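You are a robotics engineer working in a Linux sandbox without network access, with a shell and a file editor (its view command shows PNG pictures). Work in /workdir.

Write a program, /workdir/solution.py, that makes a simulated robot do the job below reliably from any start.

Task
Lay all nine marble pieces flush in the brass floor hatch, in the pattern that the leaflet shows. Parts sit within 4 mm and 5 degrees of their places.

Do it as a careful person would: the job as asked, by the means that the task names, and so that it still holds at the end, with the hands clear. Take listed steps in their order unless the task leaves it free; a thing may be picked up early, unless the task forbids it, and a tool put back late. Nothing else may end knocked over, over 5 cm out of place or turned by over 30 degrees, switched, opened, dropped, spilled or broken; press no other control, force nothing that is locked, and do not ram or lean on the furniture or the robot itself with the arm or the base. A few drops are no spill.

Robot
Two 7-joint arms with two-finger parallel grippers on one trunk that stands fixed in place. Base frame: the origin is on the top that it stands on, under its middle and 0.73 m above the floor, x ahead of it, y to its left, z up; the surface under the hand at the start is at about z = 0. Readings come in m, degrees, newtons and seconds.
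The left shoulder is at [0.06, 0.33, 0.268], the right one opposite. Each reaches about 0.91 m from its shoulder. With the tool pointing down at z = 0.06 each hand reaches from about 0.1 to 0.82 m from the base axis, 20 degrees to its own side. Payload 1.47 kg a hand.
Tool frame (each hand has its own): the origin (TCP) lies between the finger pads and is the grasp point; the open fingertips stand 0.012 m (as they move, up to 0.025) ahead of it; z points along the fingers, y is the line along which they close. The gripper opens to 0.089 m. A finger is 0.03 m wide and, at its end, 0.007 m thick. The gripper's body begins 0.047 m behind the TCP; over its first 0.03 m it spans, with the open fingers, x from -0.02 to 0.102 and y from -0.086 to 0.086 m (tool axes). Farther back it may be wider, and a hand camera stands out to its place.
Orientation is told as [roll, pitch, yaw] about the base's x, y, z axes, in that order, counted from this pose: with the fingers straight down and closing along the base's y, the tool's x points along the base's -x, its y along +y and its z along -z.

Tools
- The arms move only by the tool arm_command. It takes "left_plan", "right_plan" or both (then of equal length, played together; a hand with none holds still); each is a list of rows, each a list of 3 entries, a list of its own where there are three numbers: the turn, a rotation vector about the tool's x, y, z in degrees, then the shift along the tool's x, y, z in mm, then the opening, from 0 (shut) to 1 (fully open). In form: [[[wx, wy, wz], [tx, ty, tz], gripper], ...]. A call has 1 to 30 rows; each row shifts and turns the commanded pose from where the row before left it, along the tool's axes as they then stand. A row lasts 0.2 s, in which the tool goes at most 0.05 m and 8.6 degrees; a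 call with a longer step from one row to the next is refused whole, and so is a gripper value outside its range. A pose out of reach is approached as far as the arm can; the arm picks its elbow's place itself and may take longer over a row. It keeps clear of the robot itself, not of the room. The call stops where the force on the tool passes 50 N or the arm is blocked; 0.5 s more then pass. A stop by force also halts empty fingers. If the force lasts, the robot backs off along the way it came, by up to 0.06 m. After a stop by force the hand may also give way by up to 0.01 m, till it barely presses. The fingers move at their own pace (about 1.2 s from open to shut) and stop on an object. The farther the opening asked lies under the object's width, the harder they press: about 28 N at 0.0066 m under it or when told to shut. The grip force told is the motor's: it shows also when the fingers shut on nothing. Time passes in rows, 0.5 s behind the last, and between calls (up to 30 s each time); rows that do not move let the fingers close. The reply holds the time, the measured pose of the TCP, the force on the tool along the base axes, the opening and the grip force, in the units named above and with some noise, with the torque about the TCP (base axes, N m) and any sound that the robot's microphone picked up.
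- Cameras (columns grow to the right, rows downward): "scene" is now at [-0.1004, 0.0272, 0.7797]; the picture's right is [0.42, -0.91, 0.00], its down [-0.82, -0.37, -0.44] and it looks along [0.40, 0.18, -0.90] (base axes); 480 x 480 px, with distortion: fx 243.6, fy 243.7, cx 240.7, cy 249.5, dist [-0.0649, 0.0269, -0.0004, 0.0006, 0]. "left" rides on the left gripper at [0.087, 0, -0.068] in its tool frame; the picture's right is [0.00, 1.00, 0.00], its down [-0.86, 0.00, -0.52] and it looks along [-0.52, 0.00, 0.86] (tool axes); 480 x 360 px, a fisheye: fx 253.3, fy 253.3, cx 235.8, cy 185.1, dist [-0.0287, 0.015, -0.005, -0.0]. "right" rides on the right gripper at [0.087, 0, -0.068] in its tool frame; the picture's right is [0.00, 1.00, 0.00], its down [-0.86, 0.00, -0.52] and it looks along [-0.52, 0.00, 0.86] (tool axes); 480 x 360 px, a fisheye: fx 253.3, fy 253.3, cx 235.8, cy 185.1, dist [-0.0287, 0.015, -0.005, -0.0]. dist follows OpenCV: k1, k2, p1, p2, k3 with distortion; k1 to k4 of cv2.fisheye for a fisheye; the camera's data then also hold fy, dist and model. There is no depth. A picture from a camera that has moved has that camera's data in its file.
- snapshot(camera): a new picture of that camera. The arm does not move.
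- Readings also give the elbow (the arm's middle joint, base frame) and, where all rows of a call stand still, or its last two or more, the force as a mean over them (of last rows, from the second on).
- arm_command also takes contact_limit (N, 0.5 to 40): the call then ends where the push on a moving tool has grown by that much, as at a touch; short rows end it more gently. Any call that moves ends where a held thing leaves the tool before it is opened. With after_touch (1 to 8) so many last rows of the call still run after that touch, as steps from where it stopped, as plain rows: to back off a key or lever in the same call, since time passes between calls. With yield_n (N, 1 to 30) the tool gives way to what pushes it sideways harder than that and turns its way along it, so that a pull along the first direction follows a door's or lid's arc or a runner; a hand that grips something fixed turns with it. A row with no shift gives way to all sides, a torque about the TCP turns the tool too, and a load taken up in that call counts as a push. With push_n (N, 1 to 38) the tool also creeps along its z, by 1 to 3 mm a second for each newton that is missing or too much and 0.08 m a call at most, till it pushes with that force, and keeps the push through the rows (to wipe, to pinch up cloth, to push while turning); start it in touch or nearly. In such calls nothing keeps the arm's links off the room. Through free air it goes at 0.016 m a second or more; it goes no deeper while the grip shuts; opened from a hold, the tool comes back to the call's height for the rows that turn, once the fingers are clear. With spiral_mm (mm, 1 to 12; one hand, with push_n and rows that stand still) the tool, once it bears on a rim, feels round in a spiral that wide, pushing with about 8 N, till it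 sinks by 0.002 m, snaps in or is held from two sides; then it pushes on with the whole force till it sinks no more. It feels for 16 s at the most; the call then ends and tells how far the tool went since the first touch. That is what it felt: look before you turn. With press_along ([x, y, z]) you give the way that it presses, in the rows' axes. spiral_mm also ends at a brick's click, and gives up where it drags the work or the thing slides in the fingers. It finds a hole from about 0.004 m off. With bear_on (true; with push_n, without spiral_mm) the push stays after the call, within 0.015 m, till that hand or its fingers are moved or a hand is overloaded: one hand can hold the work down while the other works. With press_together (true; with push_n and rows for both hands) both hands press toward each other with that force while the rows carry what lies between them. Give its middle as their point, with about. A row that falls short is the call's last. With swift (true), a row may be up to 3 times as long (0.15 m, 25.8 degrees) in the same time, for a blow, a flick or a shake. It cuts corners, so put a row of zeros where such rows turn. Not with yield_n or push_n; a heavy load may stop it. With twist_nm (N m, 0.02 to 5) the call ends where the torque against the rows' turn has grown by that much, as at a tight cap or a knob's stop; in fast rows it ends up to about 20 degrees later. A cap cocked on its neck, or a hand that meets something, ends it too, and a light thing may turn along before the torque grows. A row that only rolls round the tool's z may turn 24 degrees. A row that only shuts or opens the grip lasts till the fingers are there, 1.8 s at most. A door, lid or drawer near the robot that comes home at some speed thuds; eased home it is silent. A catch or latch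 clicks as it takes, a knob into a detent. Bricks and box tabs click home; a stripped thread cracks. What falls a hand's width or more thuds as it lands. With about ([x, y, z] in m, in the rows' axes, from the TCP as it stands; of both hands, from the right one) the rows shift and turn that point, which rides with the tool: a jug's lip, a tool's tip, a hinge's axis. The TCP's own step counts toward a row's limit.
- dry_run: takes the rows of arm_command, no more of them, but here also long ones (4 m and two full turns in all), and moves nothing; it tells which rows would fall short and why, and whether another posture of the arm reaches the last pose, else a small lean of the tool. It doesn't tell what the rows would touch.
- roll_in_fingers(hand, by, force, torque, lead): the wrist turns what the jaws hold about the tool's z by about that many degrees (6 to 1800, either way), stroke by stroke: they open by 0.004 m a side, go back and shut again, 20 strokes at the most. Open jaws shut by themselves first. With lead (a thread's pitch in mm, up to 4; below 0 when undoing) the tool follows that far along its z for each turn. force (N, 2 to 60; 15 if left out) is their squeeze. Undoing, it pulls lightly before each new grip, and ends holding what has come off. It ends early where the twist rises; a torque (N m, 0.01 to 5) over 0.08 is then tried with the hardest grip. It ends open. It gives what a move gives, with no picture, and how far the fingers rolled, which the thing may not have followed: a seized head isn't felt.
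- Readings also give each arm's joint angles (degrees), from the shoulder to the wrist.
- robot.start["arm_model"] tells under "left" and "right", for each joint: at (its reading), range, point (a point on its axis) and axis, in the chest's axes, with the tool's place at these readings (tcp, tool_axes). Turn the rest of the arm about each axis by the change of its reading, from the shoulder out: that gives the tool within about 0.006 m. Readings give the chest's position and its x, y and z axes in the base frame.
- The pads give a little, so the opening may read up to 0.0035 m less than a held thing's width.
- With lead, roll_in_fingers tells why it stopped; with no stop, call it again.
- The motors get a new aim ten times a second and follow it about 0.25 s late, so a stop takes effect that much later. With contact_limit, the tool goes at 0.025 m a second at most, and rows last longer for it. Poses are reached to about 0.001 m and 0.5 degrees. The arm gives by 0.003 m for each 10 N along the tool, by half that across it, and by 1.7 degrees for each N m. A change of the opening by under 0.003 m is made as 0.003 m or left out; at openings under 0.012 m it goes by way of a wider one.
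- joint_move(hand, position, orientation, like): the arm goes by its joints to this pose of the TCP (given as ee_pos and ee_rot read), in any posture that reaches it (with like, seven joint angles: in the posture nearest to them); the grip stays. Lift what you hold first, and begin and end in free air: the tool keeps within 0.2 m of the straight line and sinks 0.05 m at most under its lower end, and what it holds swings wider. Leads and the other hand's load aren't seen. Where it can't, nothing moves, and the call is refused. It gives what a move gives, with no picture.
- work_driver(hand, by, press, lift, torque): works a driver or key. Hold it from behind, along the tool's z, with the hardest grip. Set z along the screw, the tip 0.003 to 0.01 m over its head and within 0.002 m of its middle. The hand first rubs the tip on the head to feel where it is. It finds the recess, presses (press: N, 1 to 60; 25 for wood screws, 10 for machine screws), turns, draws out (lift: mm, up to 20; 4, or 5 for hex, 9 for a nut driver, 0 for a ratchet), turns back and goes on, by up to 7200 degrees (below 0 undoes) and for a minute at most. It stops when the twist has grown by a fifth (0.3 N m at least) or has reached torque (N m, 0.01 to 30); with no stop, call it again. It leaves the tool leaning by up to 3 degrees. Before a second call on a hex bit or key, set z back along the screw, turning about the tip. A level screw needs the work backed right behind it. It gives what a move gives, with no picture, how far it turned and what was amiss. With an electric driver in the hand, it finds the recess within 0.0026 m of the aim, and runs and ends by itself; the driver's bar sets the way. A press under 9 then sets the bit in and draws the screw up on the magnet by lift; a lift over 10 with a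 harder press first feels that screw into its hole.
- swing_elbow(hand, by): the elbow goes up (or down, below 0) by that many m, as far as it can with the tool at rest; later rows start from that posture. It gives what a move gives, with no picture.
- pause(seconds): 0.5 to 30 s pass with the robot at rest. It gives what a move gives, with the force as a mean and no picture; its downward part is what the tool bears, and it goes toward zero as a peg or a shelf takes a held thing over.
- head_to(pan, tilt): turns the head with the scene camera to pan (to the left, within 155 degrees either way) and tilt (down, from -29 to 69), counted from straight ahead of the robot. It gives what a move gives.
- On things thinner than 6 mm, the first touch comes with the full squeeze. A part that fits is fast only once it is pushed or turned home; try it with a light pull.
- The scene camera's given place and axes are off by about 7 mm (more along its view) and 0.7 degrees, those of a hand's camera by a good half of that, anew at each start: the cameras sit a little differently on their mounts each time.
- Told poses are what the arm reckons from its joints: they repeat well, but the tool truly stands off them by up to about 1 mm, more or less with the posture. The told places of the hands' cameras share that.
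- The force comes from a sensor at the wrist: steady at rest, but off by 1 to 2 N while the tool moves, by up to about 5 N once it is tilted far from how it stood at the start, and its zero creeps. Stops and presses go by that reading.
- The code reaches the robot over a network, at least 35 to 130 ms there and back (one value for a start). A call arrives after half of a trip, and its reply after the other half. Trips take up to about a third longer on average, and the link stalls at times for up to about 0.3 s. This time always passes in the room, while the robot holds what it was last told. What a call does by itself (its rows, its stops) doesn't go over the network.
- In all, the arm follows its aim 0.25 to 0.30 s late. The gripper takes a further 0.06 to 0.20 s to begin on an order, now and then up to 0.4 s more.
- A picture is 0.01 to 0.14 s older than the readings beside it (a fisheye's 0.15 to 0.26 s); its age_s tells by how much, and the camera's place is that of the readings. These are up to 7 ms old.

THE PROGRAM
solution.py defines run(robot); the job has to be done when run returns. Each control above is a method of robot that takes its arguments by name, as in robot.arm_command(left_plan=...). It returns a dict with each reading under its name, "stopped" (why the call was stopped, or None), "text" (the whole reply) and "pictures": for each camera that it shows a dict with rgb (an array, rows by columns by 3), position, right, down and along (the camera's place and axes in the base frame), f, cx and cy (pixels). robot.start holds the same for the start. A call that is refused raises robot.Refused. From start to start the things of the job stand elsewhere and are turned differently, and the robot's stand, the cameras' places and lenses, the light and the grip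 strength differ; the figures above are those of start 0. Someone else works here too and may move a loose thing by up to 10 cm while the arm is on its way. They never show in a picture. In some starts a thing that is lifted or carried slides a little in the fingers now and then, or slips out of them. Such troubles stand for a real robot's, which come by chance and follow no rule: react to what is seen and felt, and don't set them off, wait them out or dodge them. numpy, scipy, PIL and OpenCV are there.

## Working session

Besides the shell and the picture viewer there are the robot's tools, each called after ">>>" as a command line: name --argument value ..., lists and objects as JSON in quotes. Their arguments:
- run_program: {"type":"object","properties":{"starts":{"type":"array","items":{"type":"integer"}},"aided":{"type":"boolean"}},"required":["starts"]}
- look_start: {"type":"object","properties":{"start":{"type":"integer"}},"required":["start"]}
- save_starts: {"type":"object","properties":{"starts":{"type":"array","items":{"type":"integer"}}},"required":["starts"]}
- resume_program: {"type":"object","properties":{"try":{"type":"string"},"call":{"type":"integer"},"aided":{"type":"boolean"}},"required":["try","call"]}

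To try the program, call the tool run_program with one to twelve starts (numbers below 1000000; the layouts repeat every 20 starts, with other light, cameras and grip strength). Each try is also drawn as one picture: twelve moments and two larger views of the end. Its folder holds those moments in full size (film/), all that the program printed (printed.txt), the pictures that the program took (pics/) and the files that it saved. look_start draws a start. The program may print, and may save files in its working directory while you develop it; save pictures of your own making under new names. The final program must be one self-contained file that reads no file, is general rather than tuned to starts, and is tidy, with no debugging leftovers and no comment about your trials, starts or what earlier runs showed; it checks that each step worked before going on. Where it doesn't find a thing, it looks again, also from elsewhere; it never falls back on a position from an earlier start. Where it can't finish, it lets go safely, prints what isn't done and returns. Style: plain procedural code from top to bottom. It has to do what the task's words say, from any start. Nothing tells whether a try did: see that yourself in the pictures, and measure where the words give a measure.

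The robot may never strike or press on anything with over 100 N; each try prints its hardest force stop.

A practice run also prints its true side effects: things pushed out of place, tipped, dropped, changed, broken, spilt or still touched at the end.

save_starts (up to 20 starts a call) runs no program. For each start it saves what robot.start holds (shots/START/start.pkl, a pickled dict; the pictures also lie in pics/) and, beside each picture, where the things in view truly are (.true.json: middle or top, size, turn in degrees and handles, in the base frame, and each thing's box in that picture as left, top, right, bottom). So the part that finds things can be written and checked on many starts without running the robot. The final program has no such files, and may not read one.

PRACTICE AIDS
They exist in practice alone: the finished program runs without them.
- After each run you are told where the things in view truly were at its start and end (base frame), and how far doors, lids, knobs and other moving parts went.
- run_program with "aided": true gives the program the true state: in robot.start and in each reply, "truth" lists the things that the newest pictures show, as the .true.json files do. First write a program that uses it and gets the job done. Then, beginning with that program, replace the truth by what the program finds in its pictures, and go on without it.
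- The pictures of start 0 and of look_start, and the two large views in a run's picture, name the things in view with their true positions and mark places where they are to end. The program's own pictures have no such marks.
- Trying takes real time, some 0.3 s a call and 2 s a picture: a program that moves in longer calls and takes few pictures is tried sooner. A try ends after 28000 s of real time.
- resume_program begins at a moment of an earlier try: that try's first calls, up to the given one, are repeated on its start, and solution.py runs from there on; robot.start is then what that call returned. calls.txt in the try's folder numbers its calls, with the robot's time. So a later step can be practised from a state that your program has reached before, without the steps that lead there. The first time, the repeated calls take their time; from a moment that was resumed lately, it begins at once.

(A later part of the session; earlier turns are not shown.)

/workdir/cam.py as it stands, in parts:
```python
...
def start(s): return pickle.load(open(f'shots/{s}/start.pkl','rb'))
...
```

>>> run_program --starts '[8]' --aided true

```text
start 8: the program ran to its end; ended at 87 s after 97 calls; force stops 0; side effects: none; picture: runs/004_start8/film.png
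truly, at the start (base frame, m): floor hatch middle [0.269, 0.119, 0.011], turned 176.0 degrees; amber border strip middle [0.181, 0.33, 0.016], turned -90.0 degrees; white marble tile middle [0.209, -0.023, 0.016], turned 125.0 degrees; amber border strip middle [0.237, 0.33, 0.016], turned 90.0 degrees; black marble tile middle [0.348, -0.146, 0.016], turned -142.0 degrees; amber border strip middle [0.293, 0.33, 0.016], turned -90.0 degrees; white marble tile middle [0.361, -0.019, 0.015], turned -113.0 degrees; amber border strip middle [0.349, 0.33, 0.016], turned -90.0 degrees; black marble tile middle [0.166, -0.152, 0.016], turned -63.0 degrees; amber diamond middle [0.255, -0.105, 0.016], turned -90.0 degrees; leaflet middle [0.522, 0.165, 0.133], turned -90.0 degrees; blue parts board middle [0.265, 0.33, 0.004], turned -90.0 degrees; blue parts board middle [0.255, -0.105, 0.004], turned -90.0 degrees
truly, at the end (base frame, m): floor hatch middle [0.27, 0.122, 0.011], turned 176.0 degrees; amber border strip middle [0.181, 0.33, 0.016], turned -90.0 degrees; white marble tile middle [0.209, -0.023, 0.016], turned 125.0 degrees; amber border strip middle [0.237, 0.33, 0.016], turned 90.0 degrees; black marble tile middle [0.348, -0.146, 0.016], turned -142.0 degrees; amber border strip middle [0.293, 0.33, 0.016], turned -90.0 degrees; white marble tile middle [0.361, -0.019, 0.015], turned -113.0 degrees; amber border strip middle [0.349, 0.33, 0.016], turned -90.0 degrees; black marble tile middle [0.166, -0.152, 0.016], turned -63.0 degrees; amber diamond middle [0.255, -0.105, 0.016], turned -90.0 degrees; blue parts board middle [0.255, -0.105, 0.004], turned -90.0 degrees; yellow napkin middle [0.237, 0.742, 0.023], its own corners [[0.224, 0.752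, 0.007], [0.273, 0.677, 0.005], [0.242, 0.706, 0.046], [0.25, 0.794, 0.005]], 15% lying open; white linen tub middle [0.25, 0.745, 0.015], turned -90.0 degrees; leaflet middle [0.522, 0.165, 0.133], turned -90.0 degrees; blue parts board middle [0.265, 0.33, 0.004], turned -90.0 degrees
ort by 0.082 m and 0.0 degrees; no clear posture reaches the last pose from here)
go right [ 0.3  -0.1   0.15] [0, 0, -180] -> [0.3012, -0.1005, 0.1499] [0.0, 0.1, -179.8] w 0.0406 F [0.1, 0.0, 0.0] None [] 2.6 86.4 [166.0, 36.0, -124.3, 149.2, 34.8, 58.2, 15.6]
dry right [0.108, -0.171, 0.03] [0, 0, -90] right hand would fall short: row 3 (row 3: joint 1, 2 at its end (1 is at the shoulder); short by 0.069 m and 25.0 degrees; another posture of the arm reaches the last pose)
dry right [0.125, -0.147, 0.03] [0, 0, -90] right hand would fall short: row 3 (row 3: joint 1, 2 at its end (1 is at the shoulder); short by 0.049 m and 20.0 degrees; another posture of the arm reaches the last pose)
dry right [0.148, -0.054, 0.03] [0, 0, -90] every row is in reach
dry right [0.1, -0.05, 0.03] [0, 0, -90] right hand would fall short: row 3 (row 3: joint 1, 2 at its end (1 is at the shoulder); short by 0.038 m and 14.0 degrees; another posture of the arm reaches the last pose)
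dry right [0.108, -0.171, 0.03] [0, 0, -180] right hand would fall short: row 3 (row 3: joint 1, 2 at its end (1 is at the shoulder); short by 0.07 m and 0.0 degrees; another posture of the arm reaches the last pose)
dry right [0.125, -0.147, 0.03] [0, 0, -180] right hand would fall short: row 3 (row 3: joint 1, 2 at its end (1 is at the shoulder); short by 0.049 m and 0.0 degrees; another posture of the arm reaches the last pose)
dry right [0.148, -0.054, 0.03] [0, 0, -180] every row is in reach
dry right [0.1, -0.05, 0.03] [0, 0, -180] right hand would fall short: row 3 (row 3: joint 1, 2 at its end (1 is at the shoulder); short by 0.038 m and 0.0 degrees; another posture of the arm reaches the last pose)
dry right [0.108, -0.171, 0.03] [0, 0, -270] right hand would fall short: row 3, 4 (row 3: joint 1, 2 at its end (1 is at the shoulder); short by 0.01 m and 3.0 degrees; no clear posture reaches the last pose from here; it does with the tool turned by [-11.0, -11.0, 0.0] degrees about the base axes)
dry right [0.125, -0.147, 0.03] [0, 0, -270] right hand would fall short: row 4 (row 4: joint 1, 2 at its end (1 is at the shoulder); short by 0.049 m and 20.0 degrees; another posture of the arm reaches the last pose)
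dry right [0.148, -0.054, 0.03] [0, 0, -270] every row is in reach
dry right [0.1, -0.05, 0.03] [0, 0, -270] right hand would fall short: row 4 (row 4: joint 1, 2 at its end (1 is at the shoulder); short by 0.038 m and 15.0 degrees; another posture of the arm reaches the last pose)
```

```bash
cd /workdir; cut -c1-300 runs/004_start8/printed.txt
```

```text
go left [0.269 0.119 0.08 ] [0, 0, 0] -> [0.2679, 0.1186, 0.0796] [0.1, -0.1, 0.1] w 0.0889 F [-0.5, 0.2, -0.2] None [] 1.75 2.0 [47.1, -17.7, -1.7, 162.8, -1.1, 34.9, -133.6]
  cmd [[0, 0, 0], [0, 0, 0], 1.0] 1 {} -> [0.2684, 0.1188, 0.08] [-0.1, -0.1, 0.1] w 0.0889 F [0.0, 0.1, -0.1] 0.1 None 2.9
  cmd [[0, 0, 0], [0, 0, 0], 1.0] 1 {} -> [0.2684, 0.1188, 0.08] [-0.1, -0.1, 0.1] w 0.0889 F [-0.1, 0.0, 0.1] 0.0 None 3.7
  cmd [[0, 0, 0], [0, 0, 0], 1.0] 1 {} -> [0.2684, 0.1188, 0.08] [-0.1, -0.1, 0.1] w 0.0889 F [0.1, 0.0, 0.0] 0.1 None 4.6
  cmd [[0, 0, 0], [0.3, 0, 0], 1.0] 1 {} -> [0.2684, 0.1188, 0.08] [-0.1, -0.1, 0.1] w 0.0889 F [-0.1, 0.1, 0.1] 0.0 None 5.4
  cmd [[0, 0, 0], [0.3, 0, 0], 1.0] 1 {} -> [0.2684, 0.1188, 0.08] [-0.1, -0.1, 0.1] w 0.0889 F [0.0, -0.1, 0.0] 0.0 None 6.2
  cmd [[0, 0, 0], [0.3, 0, 0], 1.0] 1 {} -> [0.2684, 0.1188, 0.08] [-0.1, -0.1, 0.1] w 0.0889 F [0.0, 0.0, 0.0] 0.1 None 7.1
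  cmd [[0, 0, 0], [0, -0.3, 0], 1.0] 1 {} -> [0.2684, 0.1188, 0.08] [-0.1, -0.1, 0.1] w 0.0889 F [0.2, 0.0, 0.1] 0.1 None 7.9
  cmd [[0, 0, 0], [0, -0.3, 0], 1.0] 1 {} -> [0.2684, 0.1188, 0.08] [-0.1, -0.1, 0.1] w 0.0889 F [0.0, 0.0, 0.1] 0.0 None 8.8
  cmd [[0, 0, 0], [0, -0.3, 0], 1.0] 1 {} -> [0.2674, 0.1177, 0.08] [-0.1, -0.1, 0.1] w 0.0889 F [-0.1, -0.1, -0.2] 0.0 None 9.6
  cmd [[0, 0, 0.3], [0, 0, 0], 1.0] 1 {} -> [0.2673, 0.1177, 0.0799] [-0.1, -0.1, -0.4] w 0.0889 F [-0.1, -0.1, -0.2] 0.1 None 10.4
  cmd [[0, 0, 0.3], [0, 0, 0], 1.0] 1 {} -> [0.2674, 0.1177, 0.0799] [-0.1, -0.1, -0.4] w 0.0889 F [0.0, -0.1, 0.0] 0.1 None 11.3
go left [0.269 0.119 0.04 ] [0, 0, 0] -> [0.2693, 0.1195, 0.0397] [0.0, 0.0, -0.4] w 0.0889 F [-0.1, 0.0, -0.1] None [] 0.74 12.1 [47.2, -8.7, -2.3, 164.0, -0.7, 24.7, -134.7]
  cmd [[0, 0, 0], [0, 0, 0], 1.0] 3 {} -> [0.2691, 0.1195, 0.0398] [-0.1, -0.1, -0.4] w 0.0889 F [0.0, -0.1, -0.1] 0.0 None 13.4
  cmd [[0, 0, 0], [0, 0, 2], 1.0] 15 {'contact_limit': 3} -> [0.2695, 0.1192, 0.0189] [-0.1, -0.1, -0.4] w 0.0889 F [-0.1, -0.1, 0.3] 0.1 stopped in row 12 (left hand): the force on the tool changed by as much as was asked; the commanded pose now lies on the row's line, as far along as the tool got 
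  cmd [[0, 0, 0], [0, 0, 0], 1.0] 2 {} -> [0.2694, 0.1192, 0.0189] [-0.1, -0.1, -0.4] w 0.0889 F [-0.1, 0.0, 0.1] 0.4 None 17.5
go left [0.269 0.119 0.04 ] [0, 0, 0] -> [0.2687, 0.12, 0.0398] [0.4, 0.0, 0.1] w 0.071 F [0.0, -0.1, 0.0] None [] 0.94 18.4 [47.0, -8.7, -1.9, 163.9, -1.3, 25.0, -133.6]
  cmd [[0, 0, 0], [0, 0, 0], 0.8] 3 {} -> [0.2689, 0.1199, 0.0397] [0.4, 0.1, 0.1] w 0.071 F [-0.1, -0.2, -0.1] 0.1 None 19.6
  cmd [[0, 0, 0], [0, 0, 2], 0.8] 15 {'contact_limit': 3} -> [0.269, 0.1192, 0.0252] [0.4, 0.0, 0.1] w 0.071 F [-0.3, 0.0, 0.6] 0.0 stopped in row 10 (left hand): the force on the tool changed by as much as was asked; the commanded pose now lies on the row's line, as far along as the tool got 22.2
  cmd [[0, 0, 0], [0, 0, 0], 0.8] 2 {} -> [0.2691, 0.119, 0.0252] [0.4, 0.0, 0.1] w 0.071 F [-0.1, 0.1, 0.3] 0.0 None 23.2
go left [0.269 0.119 0.04 ] [0, 0, 0] -> [0.2688, 0.1189, 0.0403] [-0.2, 0.4, 0.1] w 0.0581 F [-0.2, 0.1, -0.1] None [] 1.33 24.6 [47.2, -8.8, -2.2, 163.9, 0.3, 25.0, -135.2]
  cmd [[0, 0, 0], [0, 0, 0], 0.65] 3 {} -> [0.2688, 0.119, 0.0402] [-0.2, 0.4, 0.1] w 0.0581 F [0.0, 0.0, -0.3] 0.1 None 25.9
  cmd [[0, 0, 0], [0, 0, 2], 0.65] 15 {'contact_limit': 3} -> [0.269, 0.1187, 0.0279] [-0.1, 0.4, 0.1] w 0.0581 F [-0.3, 0.0, 0.5] 0.3 stopped in row 8 (left hand): the force on the tool changed by as much as was asked; the commanded pose now lies on the row's line, as far along as the tool got 28.1
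  cmd [[0, 0, 0], [0, 0, 0], 0.65] 2 {} -> [0.2691, 0.1186, 0.028] [-0.2, 0.4, 0.1] w 0.0581 F [-0.1, -0.1, 0.3] 0.0 None 29.2
go left [0.269 0.119 0.04 ] [0, 0, 0] -> [0.2687, 0.1198, 0.0397] [-0.1, -0.1, 0.1] w 0.0488 F [-0.2, 0.0, -0.1] None [] 1.22 30.6 [47.0, -8.8, -1.9, 164.3, -0.7, 24.5, -134.2]
  cmd [[0, 0, 0], [0, 0, 0], 0.55] 3 {} -> [0.2687, 0.1198, 0.0397] [-0.1, -0.1, 0.1] w 0.0488 F [0.0, 0.2, 0.0] 0.0 None 31.8
  cmd [[0, 0, 0], [0, 0, 2], 0.55] 15 {'contact_limit': 3} -> [0.2691, 0.1195, 0.0294] [-0.1, -0.1, 0.1] w 0.0488 F [0.0, -0.3, 0.3] 0.1 stopped in row 8 (left hand): the force on the tool changed by as much as was asked; the commanded pose now lies on the row's line, as far along as the tool got 34
  cmd [[0, 0, 0], [0, 0, 0], 0.55] 2 {} -> [0.269, 0.1196, 0.0294] [-0.1, -0.1, 0.1] w 0.0488 F [0.1, -0.2, 0.1] 0.1 None 35.0
go left [0.269 0.119 0.04 ] [0, 0, 0] -> [0.2687, 0.1197, 0.0401] [-0.1, -0.1, 0.1] w 0.0367 F [-0.1, -0.1, -0.2] None [] 1.29 36.4 [46.9, -9.0, -1.9, 164.2, -0.7, 24.6, -134.2]
  cmd [[0, 0, 0], [0, 0, 0], 0.42] 3 {} -> [0.2686, 0.1197, 0.0401] [-0.1, -0.1, 0.1] w 0.0367 F [0.0, -0.2, -0.2] 0.0 None 37.7
  cmd [[0, 0, 0], [0, 0, 2], 0.42] 15 {'contact_limit': 3} -> [0.2688, 0.1184, 0.0309] [-0.1, -0.1, 0.1] w 0.0367 F [0.3, -0.3, 0.3] 0.1 stopped in row 7 (left hand): the force on the tool changed by as much as was asked; the commanded pose now lies on the row's line, as far along as the tool got 39
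  cmd [[0, 0, 0], [0, 0, 0], 0.42] 2 {} -> [0.2686, 0.1197, 0.0308] [-0.1, -0.1, 0.1] w 0.0367 F [0.1, 0.1, 0.0] 0.1 None 40.7
go left [0.269 0.119 0.04 ] [0, 0, 0] -> [0.2691, 0.1184, 0.0402] [0.0, 0.0, -0.4] w 0.025 F [0.2, -0.1, -0.2] None [] 1.23 42.1 [47.0, -8.7, -1.8, 163.9, -0.6, 24.8, -134.6]
  cmd [[0, 0, 0], [0, 0, 0], 0.28] 3 {} -> [0.2691, 0.1185, 0.0401] [0.0, 0.0, -0.4] w 0.025 F [-0.1, 0.0, -0.1] 0.0 None 43.4
  cmd [[0, 0, 0], [0, 0, 2], 0.28] 15 {'contact_limit': 3} -> [0.2693, 0.1178, 0.0317] [0.0, 0.0, -0.4] w 0.025 F [0.2, -0.1, 0.1] 0.0 stopped in row 7 (left hand): the force on the tool changed by as much as was asked; the commanded pose now lies on the row's line, as far along as the tool got 45.4
  cmd [[0, 0, 0], [0, 0, 0], 0.28] 2 {} -> [0.2692, 0.118, 0.0317] [0.0, 0.0, -0.4] w 0.025 F [-0.1, 0.0, 0.1] 0.0 None 46.4
go left [0.269 0.119 0.04 ] [0, 0, 0] -> [0.2687, 0.1193, 0.0396] [0.0, 0.0, 0.1] w 0.0121 F [-0.2, 0.0, -0.1] None [] 1.3 47.8 [46.9, -8.8, -1.8, 164.1, -0.6, 24.6, -134.2]
  cmd [[0, 0, 0], [0, 0, 0], 0.14] 3 {} -> [0.2687, 0.1194, 0.0396] [0.0, 0.0, 0.1] w 0.0121 F [-0.1, 0.0, -0.2] 0.1 None 49.0
  cmd [[0, 0, 0], [0, 0, 2], 0.14] 15 {'contact_limit': 3} -> [0.2689, 0.119, 0.0316] [0.0, 0.0, 0.1] w 0.0121 F [-0.2, 0.2, 0.6] 0.0 stopped in row 6 (left hand): the force on the tool changed by as much as was asked; the commanded pose now lies on the row's line, as far along as the tool got 51.0
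  cmd [[0, 0, 0], [0, 0, 0], 0.14] 2 {} -> [0.269, 0.1189, 0.0316] [0.0, 0.0, 0.1] w 0.0121 F [-0.1, 0.1, 0.0] 0.1 None 52.0
go left [0.269 0.119 0.04 ] [0, 0, 0] -> [0.2686, 0.1189, 0.0402] [0.0, 0.0, 0.1] w 0.0 F [0.3, -0.1, -0.1] None [] 1.46 53.5 [46.9, -8.8, -1.7, 164.1, -0.6, 24.8, -134.2]
  cmd [[0, 0, 0], [0, 0, 0], 0.0] 3 {} -> [0.2686, 0.1189, 0.0402] [0.0, 0.0, 0.1] w 0.0 F [0.1, -0.2, -0.2] 20.6 None 54.7
  cmd [[0, 0, 0], [0, 0, 2], 0.0] 15 {'contact_limit': 3} -> [0.2688, 0.1197, 0.0308] [0.0, 0.0, 0.1] w 0.0 F [0.2, -0.1, 0.1] 20.5 stopped in row 7 (left hand): the force on the tool changed by as much as was asked; the commanded pose now lies on the row's line, as far along as the tool got 56.7
  cmd [[0, 0, 0], [0, 0, 0], 0.0] 2 {} -> [0.2688, 0.1197, 0.0308] [0.0, 0.0, 0.1] w 0.0 F [0.0, -0.1, -0.1] 20.3 None 57.8
time_s: 56.7
left_ee_pos: [0.2688, 0.1197, 0.0308]
left_ee_rot: [0.0, 0.0, 0.1]
left_wrist_force: [0.2, -0.1, 0.1]
left_wrist_torque: [-0.01, 0.01, 0.0]
left_gripper_width: 0.0
left_grip_force: 20.5
left_joint angles: [46.8, -6.6, -1.7, 164.3, -0.5, 22.4, -134.3]
left_elbow: [0.0741, 0.3179, 0.5649]
right_ee_pos: [0.4199, -0.262, 0.2855]
right_ee_rot: [0.0, 0.0, 0.0]
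right_wrist_force: [0.2, 0.3, 0.3]
right_wrist_torque: [-0.05, 0.02, 0.0]
right_gripper_width: 0.0889
right_grip_force: 0.0
right_joint angles: [86.6, -47.9, -54.5, 126.1, -37.2, 87.3, -134.6]
right_elbow: [0.0909, -0.5289, 0.487]
left joints allow a turn about the tool's z of: [40.0, -320.0]
chest position: [-0.0001, 0.0, 0.2678]
chest axes: [[1.0, 0.0, 0.0], [0.0, 1.0, 0.0], [0.0, 0.0, 1.0]]
head pan, tilt: [12.0, 58.2]
stopped in row 7 (left hand): the force on the tool changed by as much as was asked; the commanded pose now lies on the row's line, as far along as the tool got
go left [0.269 0.174 0.036] [0, 0, 0] -> [0.2689, 0.1738, 0.0364] [-0.1, 0.0, 0.1] w 0.0 F [0.2, -0.3, -0.1] None [] 1.13 58.8 [41.9, -15.2, -6.3, 171.1, -3.8, 24.0, -140.7]
  cmd [[0, 0, 0], [0, 1, 0], 0] 25 {'contact_limit': 10} -> [0.2696, 0.1827, 0.037] [-0.1, -0.1, -0.2] w 0.0 F [0.3, -0.5, 0.4] 20.3 stopped in row 14 (left hand): the force on the tool changed by as much as was asked; the commanded pose now lies on the row's line, as far along as the tool got 62.1
  cmd [[0, 0, 0], [0, 0, 0], 0] 2 {} -> [0.2691, 0.183, 0.0368] [-0.1, -0.1, -0.2] w 0.0 F [-0.1, -0.1, 0.0] 20.2 None 63.2
go left [0.269 0.119 0.036] [0, 0, 0] -> [0.2698, 0.119, 0.0352] [0.4, 0.0, 0.4] w 0.0 F [0.1, 0.0, 0.0] None [] 1.78 65.0 [46.7, -7.3, -1.5, 163.7, -1.2, 23.9, -133.5]
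go left [0.3  0.33 0.15] [0, 0, 90] -> [0.3007, 0.329, 0.149] [0.0, 0.0, 90.0] w 0.0402 F [-0.1, -0.1, -0.1] None [] 3.11 68.9 [6.9, -44.2, -7.0, 166.6, -5.8, 57.5, -85.0]
dry left [0.24, 0.33, 0.04] [0, 0, 90] every row is in reach
dry left [0.22, 0.33, 0.04] [0, 0, 90] left hand would fall short: row 2 (row 2: joint 4 at its end (1 is at the shoulder); short by 0.02 m and 0.0 degrees; another posture of the arm reaches the last pose)
dry left [0.21, 0.33, 0.04] [0, 0, 90] left hand would fall short: row 2 (row 2: joint 2, 4 at its end (1 is at the shoulder); short by 0.023 m and 0.0 degrees; no clear posture reaches the last pose from here; it does with the tool turned by [-11.0, 11.0, 0.0] degrees about the base axes)
dry left [0.2, 0.33, 0.04] [0, 0, 90] left hand would fall short: row 2 (row 2: joint 2, 4 at its end (1 is at the shoulder); short by 0.033 m and 0.0 degrees; no clear posture reaches the last pose from here; it does with the tool turned by [-11.0, 11.0, 0.0] degrees about the base axes)
dry left [0.18, 0.33, 0.04] [0, 0, 90] left hand would fall short: row 2 (row 2: joint 2, 4 at its end (1 is at the shoulder); short by 0.051 m and 0.0 degrees; no clear posture reaches the last pose from here)
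go left [0.2  0.6  0.25] [0, 0, 90] -> [0.2002, 0.6014, 0.2494] [-0.1, 0.2, 90.0] w 0.0402 F [-0.1, -0.2, -0.3] None [] 1.55 71.3 [-12.0, -45.8, -39.6, 142.1, -27.7, 77.9, -125.7]
go right [0.3  0.1  0.15] [0, 0, -90] -> [0.3001, 0.0991, 0.1508] [-0.2, 0.1, -89.8] w 0.0406 F [0.3, 0.4, 0.1] None [] 2.91 75.2 [100.1, 12.1, -41.2, 118.9, 10.3, 52.4, -37.0]
dry right [0.24, 0.33, 0.04] [0, 0, -90] every row is in reach
dry right [0.22, 0.33, 0.04] [0, 0, -90] every row is in reach
dry right [0.2, 0.33, 0.04] [0, 0, -90] right hand would fall short: row 3 (row 3: the arm would meet the robot's body; short by 0.021 m and 0.0 degrees; no clear posture reaches the last pose from here; it does with the tool turned by [11.0, 11.0, 0.0] degrees about the base axes)
dry right [0.18, 0.33, 0.04] [0, 0, -90] right hand would fall short: row 3 (row 3: the arm would meet the robot's body; short by 0.047 m and 0.0 degrees; no clear posture reaches the last pose from here)
dry right [0.16, 0.33, 0.04] [0, 0, -90] right hand would fall short: row 3 (row 3: the arm would meet the robot's body; short by 0.059 m and 0.0 degrees; no clear posture reaches the last pose from here)
dry right [0.2, 0.36, 0.04] [0, 0, -90] right hand would fall short: row 4 (row 4: the arm would meet the robot's body; short by 0.028 m and 0.0 degrees; no clear posture reaches the last pose from here; it does with the tool turned by [11.0, 11.0, 0.0] degrees about the base axes)
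dry right [0.2, 0.39, 0.04] [0, 0, -90] right hand would fall short: row 4 (row 4: the arm is stretched; short by 0.011 m and 0.0 degrees; no clear posture reaches the last pose from here; it does with the tool turned by [15.0, 0.0, 0.0] degrees about the base axes)
dry right [0.2, 0.42, 0.04] [0, 0, -90] right hand would fall short: row 4 (row 4: the arm is stretched; short by 0.048 m and 0.0 degrees; no clear posture reaches the last pose from here; it does with the tool turned by [30.0, 0.0, 0.0] degrees about the base axes)
dry right [0.2, 0.45, 0.04] [0, 0, -90] right hand would fall short: row 4 (row 4: the arm is stretched; short by 0.082 m and 0.0 degrees; no clear posture reaches the last pose from here)
go right [0.3  0.1  0.15] [0, 0, -180] -> [0.2998, 0.1014, 0.1488] [-0.1, 0.1, 180.0] w 0.0406 F [0.1, 0.1, 0.0] None [] 3.08 79.6 [114.6, 17.0, -56.9, 118.3, 17.8, 53.4, 48.1]
go right [0.3  0.1  0.15] [0, 0, -270] -> [0.2991, 0.0998, 0.1504] [-0.2, 0.0, 89.7] w 0.0406 F [0.4, 0.0, -0.3] None [] 2.35 82.7 [127.9, 27.6, -73.6, 117.6, 31.5, 58.1, 128.7]
dry right [0.24, 0.33, 0.04] [0, 0, 90] every row is in reach
dry right [0.22, 0.33, 0.04] [0, 0, 90] every row is in reach
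dry right [0.2, 0.33, 0.04] [0, 0, 90] right hand would fall short: row 3 (row 3: the arm would meet the robot's body; short by 0.021 m and 0.0 degrees; no clear posture reaches the last pose from here; it does with the tool turned by [11.0, 11.0, 0.0] degrees about the base axes)
dry right [0.18, 0.33, 0.04] [0, 0, 90] right hand would fall short: row 3 (row 3: the arm would meet the robot's body; short by 0.046 m and 0.0 degrees; no clear posture reaches the last pose from here)
dry right [0.16, 0.33, 0.04] [0, 0, 90] right hand would fall short: row 3 (row 3: the arm would meet the other arm; short by 0.061 m and 0.0 degrees; no clear posture reaches the last pose from here)
dry right [0.2, 0.36, 0.04] [0, 0, 90] right hand would fall short: row 3 (row 3: the arm would meet the robot's body; short by 0.025 m and 0.0 degrees; no clear posture reaches the last pose from here; it does with the tool turned by [11.0, 11.0, 0.0] degrees about the base axes)
dry right [0.2, 0.39, 0.04] [0, 0, 90] right hand would fall short: row 4 (row 4: the arm is stretched; short by 0.011 m and 0.0 degrees; no clear posture reaches the last pose from here; it does with the tool turned by [15.0, 0.0, 0.0] degrees about the base axes)
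dry right [0.2, 0.42, 0.04] [0, 0, 90] right hand would fall short: row 4 (row 4: the arm is stretched; short by 0.047 m and 0.0 degrees; no clear posture reaches the last pose from here; it does with the tool turned by [30.0, 0.0, 0.0] degrees about the base axes)
dry right [0.2, 0.45, 0.04] [0, 0, 90] right hand would fall short: row 4 (row 4: the arm is stretched; short by 0.082 m and 0.0 degrees; no clear posture reaches the last pose from here)
go right [ 0.3  -0.1   0.15] [0, 0, -180] -> [0.3012, -0.1005, 0.1499] [0.0, 0.1, -179.8] w 0.0406 F [0.1, 0.0, 0.0] None [] 2.6 86.4 [166.0, 36.0, -124.3, 149.2, 34.8, 58.2, 15.6]
dry right [0.108, -0.171, 0.03] [0, 0, -90] right hand would fall short: row 3 (row 3: joint 1, 2 at its end (1 is at the shoulder); short by 0.069 m and 25.0 degrees; another posture of the arm reaches the last pose)
dry right [0.125, -0.147, 0.03] [0, 0, -90] right hand would fall short: row 3 (row 3: joint 1, 2 at its end (1 is at the shoulder); short by 0.049 m and 20.0 degrees; another posture of the arm reaches the last pose)
dry right [0.148, -0.054, 0.03] [0, 0, -90] every row is in reach
dry right [0.1, -0.05, 0.03] [0, 0, -90] right hand would fall short: row 3 (row 3: joint 1, 2 at its end (1 is at the shoulder); short by 0.038 m and 14.0 degrees; another posture of the arm reaches the last pose)
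dry right [0.108, -0.171, 0.03] [0, 0, -180] right hand would fall short: row 3 (row 3: joint 1, 2 at its end (1 is at the shoulder); short by 0.07 m and 0.0 degrees; another posture of the arm reaches the last pose)
dry right [0.125, -0.147, 0.03] [0, 0, -180] right hand would fall short: row 3 (row 3: joint 1, 2 at its end (1 is at the shoulder); short by 0.049 m and 0.0 degrees; another posture of the arm reaches the last pose)
dry right [0.148, -0.054, 0.03] [0, 0, -180] every row is in reach
dry right [0.1, -0.05, 0.03] [0, 0, -180] right hand would fall short: row 3 (row 3: joint 1, 2 at its end (1 is at the shoulder); short by 0.038 m and 0.0 degrees; another posture of the arm reaches the last pose)
dry right [0.108, -0.171, 0.03] [0, 0, -270] right hand would fall short: row 3, 4 (row 3: joint 1, 2 at its end (1 is at the shoulder); short by 0.01 m and 3.0 degrees; no clear posture reaches the last pose from here; it does with the tool turned by [-11.0, -11.0, 0.0] degrees about the base axes)
dry right [0.125, -0.147, 0.03] [0, 0, -270] right hand would fall short: row 4 (row 4: joint 1, 2 at its end (1 is at the shoulder); short by 0.049 m and 20.0 degrees; another posture of the arm reaches the last pose)
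dry right [0.148, -0.054, 0.03] [0, 0, -270] every row is in reach
dry right [0.1, -0.05, 0.03] [0, 0, -270] right hand would fall short: row 4 (row 4: joint 1, 2 at its end (1 is at the shoulder); short by 0.038 m and 15.0 degrees; another posture of the arm reaches the last pose)
```

```bash
cd /workdir; cat > probe_base.py <<'E'
import numpy as np, time, pickle
from scipy.spatial.transform import Rotation as Ro
R0=np.diag([-1.,1,-1])
def rot(rpy): return Ro.from_euler('xyz',rpy,degrees=True).as_matrix()@R0
def pose(r,h): return np.array(r[h+'_ee_pos']), rot(r[h+'_ee_rot'])
def rows(p,R,p1,R1,g,step=0.045,turn=8.0):
    w=Ro.from_matrix(R.T@R1).as_rotvec()
    n=max(1,int(np.ceil(max(np.linalg.norm(p1-p)/step,np.degrees(np.linalg.norm(w))/turn)-1e-6)))
    out=[];Rk=R
    for i in range(n):
        out.append([np.degrees(w/n).tolist(),(Rk.T@(p1-p)/n*1000).tolist(),g]); Rk=Rk@Ro.from_rotvec(w/n).as_matrix()
    return out
S={}; LOG=[]
def init(robot):
    S['r']=robot.start
    for h in ['left','right']: S[h]=pose(robot.start,h)
def show(tag,h):
    r=S['r']; p,R=pose(r,h)
    print(tag,h[0],np.round(S[h][0],4),'err',np.round((p-S[h][0])*1000,1),np.round(np.degrees(Ro.from_matrix(R@S[h][1].T).as_rotvec()),1),'w',r[h+'_gripper_width'],'F',r[h+'_wrist_force'],r[h+'_grip_force'],(r['stopped'] or '')[:20],np.round(r[h+'_joint angles']).astype(int).tolist())
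def go(robot,h,p1,rpy,g,step=0.045,still=1,tag='go',quiet=False,**kw):
    p,R=S[h]; p1=np.array(p1,float); R1=rot(rpy) if np.ndim(rpy)==1 else rpy
    r=robot.arm_command(**{h+'_plan':rows(p,R,p1,R1,g,step)+[[[0,0,0],[0,0,0],g]]*still},**kw); S['r']=r
    S[h]=(p1,R1)
    if not quiet: show(tag,h)
    if r['stopped']: S[h]=pose(r,h)
    return r
def jm(robot,h,p,yaw):
    sh=np.array([0.06,0.33 if h=='left' else -0.33]); az=np.degrees(np.arctan2(*(np.array(p[:2])-sh)[::-1]))
    sg=-1 if h=='left' else 1
    like=[sg*az,-20,0,135,0,65,(sg*(az-yaw))%360-180]
    S['r']=robot.joint_move(hand=h,position=list(p),orientation=[0,0,yaw],like=[float(x) for x in like]); S[h]=(np.array(p,float),rot([0,0,yaw])); show('jm %s'%np.round(like),h)
def snap(robot,h,tag):
    s=robot.snapshot(camera=h); LOG.append(dict(tag=tag,hand=h,r={k:v for k,v in S['r'].items() if k not in('pictures','text')},pic=s['pictures'][h],truth=s.get('truth')))
E
cat probe_base.py > solution.py; cat >> solution.py <<'E'
def run(robot):
    init(robot)
    T=robot.start['truth']
    H=np.array([t for t in T if t['name']=='floor hatch'][0]['centre'])
    rng=np.random.default_rng(0)
    for h,o in [('left','right'),('right','left')]:
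        jm(robot,o,[0.2,0.6 if o=='left' else -0.55,0.3],90 if o=='right' else -90)
        jm(robot,h,[H[0],H[1],0.25],0)
        go(robot,h,[H[0],H[1],0.08],[0,0,0],0.5)
        for dz,step in [(0.003,0.05),(0.006,0.05),(0.012,0.05),(0.012,0.003),(0.012,0.006)]:
            for k in range(4):
                p=np.array([H[0],H[1],0.06])+np.append(rng.uniform(-1,1,2)*0.0006,0); y=rng.uniform(-.3,.3)
                go(robot,h,p+[0,0,dz],[0,0,y],0.5,still=0,quiet=True)
                go(robot,h,p,[0,0,y],0.5,step=step,tag=f'dz{dz} st{step}')
        for k in range(3):
                p=np.array([H[0],H[1],0.06])+np.append(rng.uniform(-1,1,2)*0.0006,0); y=rng.uniform(-.3,.3)
                go(robot,h,p+[0,0,0.012],[0,0,y],0.5,still=0,quiet=True)
                go(robot,h,p,[0,0,y],0.5,step=0.003,tag=f'limit',contact_limit=3)
        for yaw,z,dx,dy in [(0,0.18,0,0),(0,0.1,0,0),(45,0.1,0,0),(90,0.1,0,0),(90,0.15,0,0.05),(0,0.1,0.06,0),(-45,0.1,0,0),(-90,0.1,0,0)]:
            if h=='right' and yaw>50: yaw=-135
            if h=='left' and yaw<-40: yaw=135 if yaw==-45 else 20
            go(robot,h,[H[0]+dx,H[1]+dy,z],[0,0,yaw],1.0,still=2); snap(robot,h,'hatch')
        go(robot,h,[H[0],H[1],0.25],[0,0,0],1.0)
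    pickle.dump(LOG,open('log.pkl','wb'))
E
```

```text
(no output)
```

>>> run_program --starts '[1]' --aided true

```text
start 1: the program ran to its end; ended at 156 s after 132 calls; force stops 0; side effects: none; picture: runs/005_start1/film.png
truly, at the start (base frame, m): floor hatch middle [0.302, 0.162, 0.011], turned 176.0 degrees; amber border strip middle [0.23, 0.367, 0.016], turned -90.0 degrees; white marble tile middle [0.222, 0.013, 0.016], turned 115.0 degrees; amber border strip middle [0.286, 0.367, 0.016], turned 90.0 degrees; black marble tile middle [0.34, -0.109, 0.016], turned 135.0 degrees; amber border strip middle [0.342, 0.366, 0.016], turned -90.0 degrees; white marble tile middle [0.389, -0.013, 0.016], turned -71.0 degrees; amber border strip middle [0.398, 0.366, 0.016], turned -90.0 degrees; black marble tile middle [0.191, -0.139, 0.013], turned -99.0 degrees; amber diamond middle [0.282, -0.019, 0.016], turned 169.0 degrees; blue parts board middle [0.31, -0.044, 0.004], turned -91.0 degrees; leaflet middle [0.568, 0.114, 0.133], turned -87.0 degrees; blue parts board middle [0.314, 0.366, 0.004], turned -90.0 degrees
truly, at the end (base frame, m): floor hatch middle [0.302, 0.162, 0.011], turned 176.0 degrees; amber border strip middle [0.23, 0.367, 0.016], turned -90.0 degrees; white marble tile middle [0.222, 0.013, 0.016], turned 115.0 degrees; amber border strip middle [0.286, 0.367, 0.016], turned 90.0 degrees; black marble tile middle [0.34, -0.109, 0.016], turned 135.0 degrees; amber border strip middle [0.342, 0.366, 0.016], turned -90.0 degrees; white marble tile middle [0.389, -0.013, 0.016], turned -71.0 degrees; amber border strip middle [0.398, 0.366, 0.016], turned -90.0 degrees; black marble tile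 middle [0.191, -0.139, 0.013], turned -99.0 degrees; amber diamond middle [0.282, -0.019, 0.016], turned 169.0 degrees; leaflet middle [0.568, 0.114, 0.133], turned -87.0 degrees; blue parts board middle [0.314, 0.366, 0.004], turned -90.0 degrees; blue parts board middle [0.31, -0.044, 0.004], turned -91.0 degrees; yellow napkin middle [0.287, 0.792, 0.023], its own corners [[0.274, 0.802, 0.007], [0.323, 0.727, 0.005], [0.292, 0.756, 0.046], [0.3, 0.844, 0.005]], 15% lying open; white linen tub middle [0.3, 0.795, 0.015], turned -90.0 degrees
3014 0.1623 0.06  ] err [-0.1 -0.3  0.3] [-0.   0.2  0.2] w 0.0444 F [0.1, 0.0, 0.2] 0.1  [61, 28, 4, 109, -2, 43, -115]
dz0.012 st0.003 r [0.3014 0.1623 0.06  ] err [-0.1 -0.3  0.1] [0.  0.2 0.1] w 0.0444 F [0.3, 0.0, 0.2] 0.0  [60, 28, 4, 109, -2, 43, -114]
dz0.012 st0.003 r [0.3023 0.162  0.06  ] err [ 0.3 -0.2 -0.1] [-0.   0.2  0. ] w 0.0444 F [-0.2, -0.2, 0.2] 0.1  [60, 28, 4, 109, -2, 43, -115]
dz0.012 st0.006 r [0.3015 0.1624 0.06  ] err [0.3 0.2 0.2] [0.1 0.2 0.1] w 0.0444 F [0.1, 0.3, 0.2] 0.1  [60, 28, 4, 109, -3, 43, -114]
dz0.012 st0.006 r [0.3018 0.1619 0.06  ] err [-0.2 -0.6 -0.1] [-0.   0.2  0. ] w 0.0444 F [0.2, 0.0, 0.3] 0.1  [59, 28, 5, 110, -3, 43, -115]
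dz0.012 st0.006 r [0.3021 0.1617 0.06  ] err [-0.1 -0.2 -0.1] [ 0.   0.2 -0. ] w 0.0444 F [0.0, 0.0, 0.2] 0.0  [61, 28, 3, 109, -1, 43, -115]
dz0.012 st0.006 r [0.3025 0.1617 0.06  ] err [-0.3  0.3  0. ] [0.  0.2 0. ] w 0.0444 F [-0.2, -0.2, 0.5] 0.0  [61, 28, 3, 109, -2, 43, -115]
limit r [0.3017 0.1621 0.06  ] err [ 0.1  0.3 -0.1] [ 0.   0.2 -0.2] w 0.0444 F [-0.2, -0.1, 0.6] 0.1  [61, 28, 3, 109, -2, 43, -115]
limit r [0.3024 0.1621 0.06  ] err [-0.2 -0.1  0.1] [ 0.   0.2 -0.1] w 0.0444 F [0.0, 0.0, 0.2] 0.0  [60, 28, 4, 109, -2, 43, -115]
limit r [0.3019 0.1624 0.06  ] err [-0.3 -0.1  0.1] [-0.   0.2  0.2] w 0.0444 F [-0.1, 0.0, 0.1] 0.0  [60, 28, 4, 109, -2, 43, -115]
go r [0.302 0.162 0.18 ] err [-0.2 -0.3 -0.3] [-0.2 -0.1 -0.2] w 0.0883 F [-0.1, 0.0, 0.1] 0.1  [59, 18, 6, 103, -2, 60, -114]
go r [0.302 0.162 0.1  ] err [ 0.2 -0.1  0.2] [-0.2 -0.1 -0.2] w 0.0883 F [0.0, -0.2, 0.0] 0.0  [61, 24, 3, 108, -2, 49, -115]
go r [0.302 0.162 0.1  ] err [-0.3  0.  -0.3] [-0.1 -0.2  0.1] w 0.0883 F [0.0, -0.2, 0.2] 0.1  [53, 24, 12, 108, -7, 49, -157]
go r [0.302 0.162 0.1  ] err [0.4 0.  0. ] [ 0.1  0.1 -0. ] w 0.0883 F [-0.1, -0.3, 0.2] 0.0  [80, 25, -18, 108, 10, 49, 12]
go r [0.302 0.212 0.15 ] err [-0.6  0.1 -0.3] [ 0.1  0.1 -0. ] w 0.0883 F [-0.1, -0.3, -0.3] 0.1  [80, 29, -17, 93, 10, 60, 15]
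go r [0.362 0.162 0.1  ] err [-0.1 -0.5  0.4] [-0.  -0.2 -0.2] w 0.0883 F [0.0, -0.1, 0.3] 0.2  [56, 28, 3, 101, -2, 51, -120]
go r [0.302 0.162 0.1  ] err [-0.5 -0.1  0.9] [ 0.1 -0.2 -0.1] w 0.0883 F [-0.2, 0.0, -0.1] 0.1  [65, 23, -2, 108, 1, 48, -71]
go r [0.302 0.162 0.1  ] err [-0.3 -0.2  0.7] [-0.1  0.  -0.2] w 0.0883 F [-0.1, -0.2, 0.1] 0.1  [72, 24, -10, 108, 5, 49, -29]
go r [0.302 0.162 0.25 ] err [0.1 0.3 0.8] [0.1 0.3 0.1] w 0.0883 F [0.1, 0.0, -0.1] 0.0  [64, 14, 0, 95, 0, 70, -116]
```

```bash
cd /workdir; cut -c1-200 runs/005_start1/printed.txt | sed 's/ w 0.*\] [0-9.]*  /  /'
```

```text
jm [-58. -20.   0. 135.   0.  65.  32.] r [ 0.2  -0.55  0.3 ] err [ 0.1  0.4 -0.5] [-0.2  0.1 -0. ]  [-56, -44, -1, 142, -1, 82, 33]
jm [  35.  -20.    0.  135.    0.   65. -145.] l [0.302 0.162 0.25 ] err [-0.6  0.4 -0.4] [-0.1 -0.   0.1]  [41, -36, -5, 145, -3, 71, -142]
go l [0.302 0.162 0.08 ] err [-0.8  0.5  0. ] [0.  0.1 0. ]  [42, -18, -8, 163, -4, 35, -142]
dz0.003 st0.05 l [0.3022 0.1617 0.06  ] err [ 0.2 -0.2 -0.4] [-0.1  0.   0.3]  [42, -14, -8, 164, -4, 30, -143]
dz0.003 st0.05 l [0.3014 0.1624 0.06  ] err [-0.  -0.1 -0.2] [-0.1 -0.  -0.2]  [42, -14, -8, 164, -4, 30, -142]
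dz0.003 st0.05 l [0.3021 0.1623 0.06  ] err [ 0.3  0.1 -0.2] [-0.1 -0.  -0. ]  [42, -14, -8, 164, -4, 30, -143]
dz0.003 st0.05 l [0.3025 0.1624 0.06  ] err [-0.2  0.   0.1] [-0.1  0.   0.3]  [42, -14, -8, 164, -4, 30, -143]
dz0.006 st0.05 l [0.3024 0.1614 0.06  ] err [ 0.3 -0.1 -0.2] [-0.1 -0.  -0.1]  [42, -14, -8, 164, -4, 30, -143]
dz0.006 st0.05 l [0.3016 0.1624 0.06  ] err [-0.4 -0.  -0.4] [ 0.  0. -0.]  [42, -14, -8, 164, -4, 30, -142]
dz0.006 st0.05 l [0.3018 0.1619 0.06  ] err [-0.5  0.4 -0.2] [-0.1  0.   0.3]  [42, -14, -8, 164, -4, 30, -142]
dz0.006 st0.05 l [0.3015 0.1622 0.06  ] err [ 0.1 -0.1 -0.3] [-0.1 -0.  -0.1]  [42, -14, -8, 164, -4, 30, -142]
dz0.012 st0.05 l [0.3021 0.1619 0.06  ] err [-0.   0.   0.5] [-0.   0.1  0.2]  [42, -14, -8, 164, -4, 30, -142]
dz0.012 st0.05 l [0.3026 0.1622 0.06  ] err [ 0.2 -0.   0.4] [ 0.1  0.2 -0.2]  [42, -14, -8, 164, -4, 30, -143]
dz0.012 st0.05 l [0.3022 0.1619 0.06  ] err [-0.5  0.3  0. ] [0.1 0.2 0.1]  [42, -14, -8, 164, -4, 30, -143]
dz0.012 st0.05 l [0.3023 0.162  0.06  ] err [-0.6 -0.2  0. ] [0.1 0.2 0. ]  [42, -14, -8, 164, -4, 30, -142]
dz0.012 st0.003 l [0.302  0.1625 0.06  ] err [-0.3  0.1 -0.2] [-0.   0.1  0.2]  [42, -14, -8, 164, -4, 30, -142]
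dz0.012 st0.003 l [0.3018 0.1621 0.06  ] err [ 0.1  0.5 -0.2] [0.  0.1 0.1]  [42, -14, -8, 164, -4, 30, -143]
dz0.012 st0.003 l [0.3021 0.1618 0.06  ] err [-0.  -0.3 -0.3] [0.  0.1 0.1]  [42, -14, -8, 164, -4, 30, -142]
dz0.012 st0.003 l [0.3025 0.1617 0.06  ] err [-0.2 -0.1  0. ] [-0.   0.1 -0.1]  [42, -14, -8, 164, -4, 30, -143]
dz0.012 st0.006 l [0.3015 0.1624 0.06  ] err [-0.4 -0.2  0. ] [-0.   0.1 -0.2]  [42, -14, -8, 164, -4, 30, -142]
dz0.012 st0.006 l [0.3017 0.1625 0.06  ] err [ 0.   0.1 -0.5] [0.  0.1 0.3]  [42, -14, -8, 164, -4, 30, -143]
dz0.012 st0.006 l [0.3018 0.1616 0.06  ] err [0.2 0.3 0.3] [0.  0.1 0. ]  [42, -14, -8, 164, -4, 30, -142]
dz0.012 st0.006 l [0.3024 0.1617 0.06  ] err [0.2 0.3 0.1] [0.  0.1 0.3]  [42, -14, -8, 164, -4, 30, -143]
limit l [0.3019 0.1616 0.06  ] err [0.2 0.1 0. ] [0.  0.1 0.2]  [42, -14, -8, 164, -4, 30, -142]
limit l [0.3021 0.1618 0.06  ] err [ 0.2 -0.1 -0.1] [-0.   0.1 -0.1]  [42, -14, -8, 164, -4, 30, -142]
limit l [0.3016 0.1625 0.06  ] err [0.4 0.1 0.1] [0.  0.1 0.1]  [42, -14, -8, 164, -4, 30, -143]
go l [0.302 0.162 0.18 ] err [-0.7  0.5 -0.2] [-0.1 -0.1  0.1]  [42, -33, -7, 155, -4, 58, -141]
go l [0.302 0.162 0.1  ] err [-0.7  0.5  0.5] [-0.1  0.   0. ]  [42, -22, -8, 162, -5, 40, -142]
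go l [0.302 0.162 0.1  ] err [ 0.   0.5 -0.3] [-0.1 -0.2 -0.1]  [35, -22, 0, 162, 0, 40, -100]
go l [0.302 0.162 0.1  ] err [0.  0.1 0. ] [-0.  -0.2  0. ]  [27, -22, 8, 162, 5, 40, -59]
go l [0.302 0.212 0.15 ] err [-1.   0.1  0. ] [-0.  -0.2  0. ]  [24, -36, 2, 162, 2, 54, -65]
go l [0.362 0.162 0.1  ] err [-0.5  0.  -0.4] [-0.2  0.2  0.1]  [42, -11, -13, 152, -4, 39, -148]
go l [0.302 0.162 0.1  ] err [-0.3 -0.2 -0.1] [ 0.2 -0.1 -0. ]  [25, -22, 11, 162, 6, 40, -15]
go l [0.302 0.162 0.1  ] err [-0.1  0.  -0.2] [-0.1 -0.1 -0. ]  [44, -22, -10, 162, -6, 40, -121]
go l [0.302 0.162 0.25 ] err [-0.7 -0.2 -0.7] [ 0.1 -0.2  0. ]  [48, -37, -11, 145, -7, 71, -138]
jm [-63. -20.   0. 135.   0.  65.  27.] l [0.2 0.6 0.3] err [-0.6  0.  -0.3] [-0.1 -0.2  0.4]  [-64, -35, 0, 136, 0, 78, 27]
jm [  64.  -20.    0.  135.    0.   65. -116.] r [0.302 0.162 0.25 ] err [-0.1  0.1 -0.3] [-0.  -0.2 -0.2]  [60, 14, 4, 95, -1, 70, -115]
go r [0.302 0.162 0.08 ] err [-0.1 -0.8 -0.6] [ 0.   0.2 -0.2]  [61, 25, 3, 109, -1, 46, -115]
dz0.003 st0.05 r [0.3015 0.1622 0.06  ] err [-0.1 -0.2 -0.1] [-0.   0.2  0. ]  [61, 28, 3, 109, -2, 43, -115]
dz0.003 st0.05 r [0.3019 0.1625 0.06  ] err [ 0.5 -0.1 -0.4] [-0.   0.2  0.3]  [61, 28, 3, 109, -2, 43, -115]
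dz0.003 st0.05 r [0.3019 0.1621 0.06  ] err [ 0.3  0.1 -0.4] [-0.   0.2  0. ]  [61, 28, 3, 109, -2, 43, -115]
dz0.003 st0.05 r [0.3025 0.162  0.06  ] err [-0.4  0.2  0.5] [-0.   0.2  0.1]  [61, 28, 3, 109, -2, 43, -115]
dz0.006 st0.05 r [0.302 0.162 0.06 ] err [ 0.3 -0.   0.4] [0.1 0.2 0.1]  [60, 28, 4, 109, -2, 43, -115]
dz0.006 st0.05 r [0.3019 0.1623 0.06  ] err [ 0.2 -0.1  0.3] [-0.   0.2  0.2]  [60, 28, 4, 109, -2, 43, -115]
dz0.006 st0.05 r [0.3025 0.1615 0.06  ] err [ 0.2  0.2 -0.1] [-0.   0.2  0.2]  [60, 28, 4, 109, -2, 43, -115]
dz0.006 st0.05 r [0.3025 0.1626 0.06  ] err [-0.1  0.  -0.3] [0.1 0.2 0.1]  [60, 28, 4, 109, -2, 43, -114]
dz0.012 st0.05 r [0.3024 0.1626 0.06  ] err [ 0.1 -0.2  0.6] [-0.   0.2  0. ]  [60, 28, 4, 109, -2, 43, -115]
dz0.012 st0.05 r [0.3016 0.1626 0.06  ] err [-0.2  0.2  0. ] [-0.   0.2  0.1]  [60, 28, 4, 109, -3, 43, -115]
dz0.012 st0.05 r [0.3024 0.162  0.06  ] err [ 0.4  0.  -0.3] [ 0.   0.2 -0. ]  [59, 28, 5, 109, -3, 43, -114]
dz0.012 st0.05 r [0.3024 0.1625 0.06  ] err [ 0.3 -0.   0.3] [ 0.   0.2 -0.1]  [61, 28, 3, 109, -2, 43, -115]
dz0.012 st0.003 r [0.302  0.1619 0.06  ] err [ 0.2 -0.4 -0.1] [-0.   0.2  0. ]  [61, 28, 3, 109, -2, 43, -115]
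dz0.012 st0.003 r [0.3014 0.1623 0.06  ] err [-0.1 -0.3  0.3] [-0.   0.2  0.2]  [61, 28, 4, 109, -2, 43, -115]
dz0.012 st0.003 r [0.3014 0.1623 0.06  ] err [-0.1 -0.3  0.1] [0.  0.2 0.1]  [60, 28, 4, 109, -2, 43, -114]
dz0.012 st0.003 r [0.3023 0.162  0.06  ] err [ 0.3 -0.2 -0.1] [-0.   0.2  0. ]  [60, 28, 4, 109, -2, 43, -115]
dz0.012 st0.006 r [0.3015 0.1624 0.06  ] err [0.3 0.2 0.2] [0.1 0.2 0.1]  [60, 28, 4, 109, -3, 43, -114]
dz0.012 st0.006 r [0.3018 0.1619 0.06  ] err [-0.2 -0.6 -0.1] [-0.   0.2  0. ]  [59, 28, 5, 110, -3, 43, -115]
dz0.012 st0.006 r [0.3021 0.1617 0.06  ] err [-0.1 -0.2 -0.1] [ 0.   0.2 -0. ]  [61, 28, 3, 109, -1, 43, -115]
dz0.012 st0.006 r [0.3025 0.1617 0.06  ] err [-0.3  0.3  0. ] [0.  0.2 0. ]  [61, 28, 3, 109, -2, 43, -115]
limit r [0.3017 0.1621 0.06  ] err [ 0.1  0.3 -0.1] [ 0.   0.2 -0.2]  [61, 28, 3, 109, -2, 43, -115]
limit r [0.3024 0.1621 0.06  ] err [-0.2 -0.1  0.1] [ 0.   0.2 -0.1]  [60, 28, 4, 109, -2, 43, -115]
limit r [0.3019 0.1624 0.06  ] err [-0.3 -0.1  0.1] [-0.   0.2  0.2]  [60, 28, 4, 109, -2, 43, -115]
go r [0.302 0.162 0.18 ] err [-0.2 -0.3 -0.3] [-0.2 -0.1 -0.2]  [59, 18, 6, 103, -2, 60, -114]
go r [0.302 0.162 0.1  ] err [ 0.2 -0.1  0.2] [-0.2 -0.1 -0.2]  [61, 24, 3, 108, -2, 49, -115]
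go r [0.302 0.162 0.1  ] err [-0.3  0.  -0.3] [-0.1 -0.2  0.1]  [53, 24, 12, 108, -7, 49, -157]
go r [0.302 0.162 0.1  ] err [0.4 0.  0. ] [ 0.1  0.1 -0. ]  [80, 25, -18, 108, 10, 49, 12]
go r [0.302 0.212 0.15 ] err [-0.6  0.1 -0.3] [ 0.1  0.1 -0. ]  [80, 29, -17, 93, 10, 60, 15]
go r [0.362 0.162 0.1  ] err [-0.1 -0.5  0.4] [-0.  -0.2 -0.2]  [56, 28, 3, 101, -2, 51, -120]
go r [0.302 0.162 0.1  ] err [-0.5 -0.1  0.9] [ 0.1 -0.2 -0.1]  [65, 23, -2, 108, 1, 48, -71]
go r [0.302 0.162 0.1  ] err [-0.3 -0.2  0.7] [-0.1  0.  -0.2]  [72, 24, -10, 108, 5, 49, -29]
go r [0.302 0.162 0.25 ] err [0.1 0.3 0.8] [0.1 0.3 0.1]  [64, 14, 0, 95, 0, 70, -116]
```

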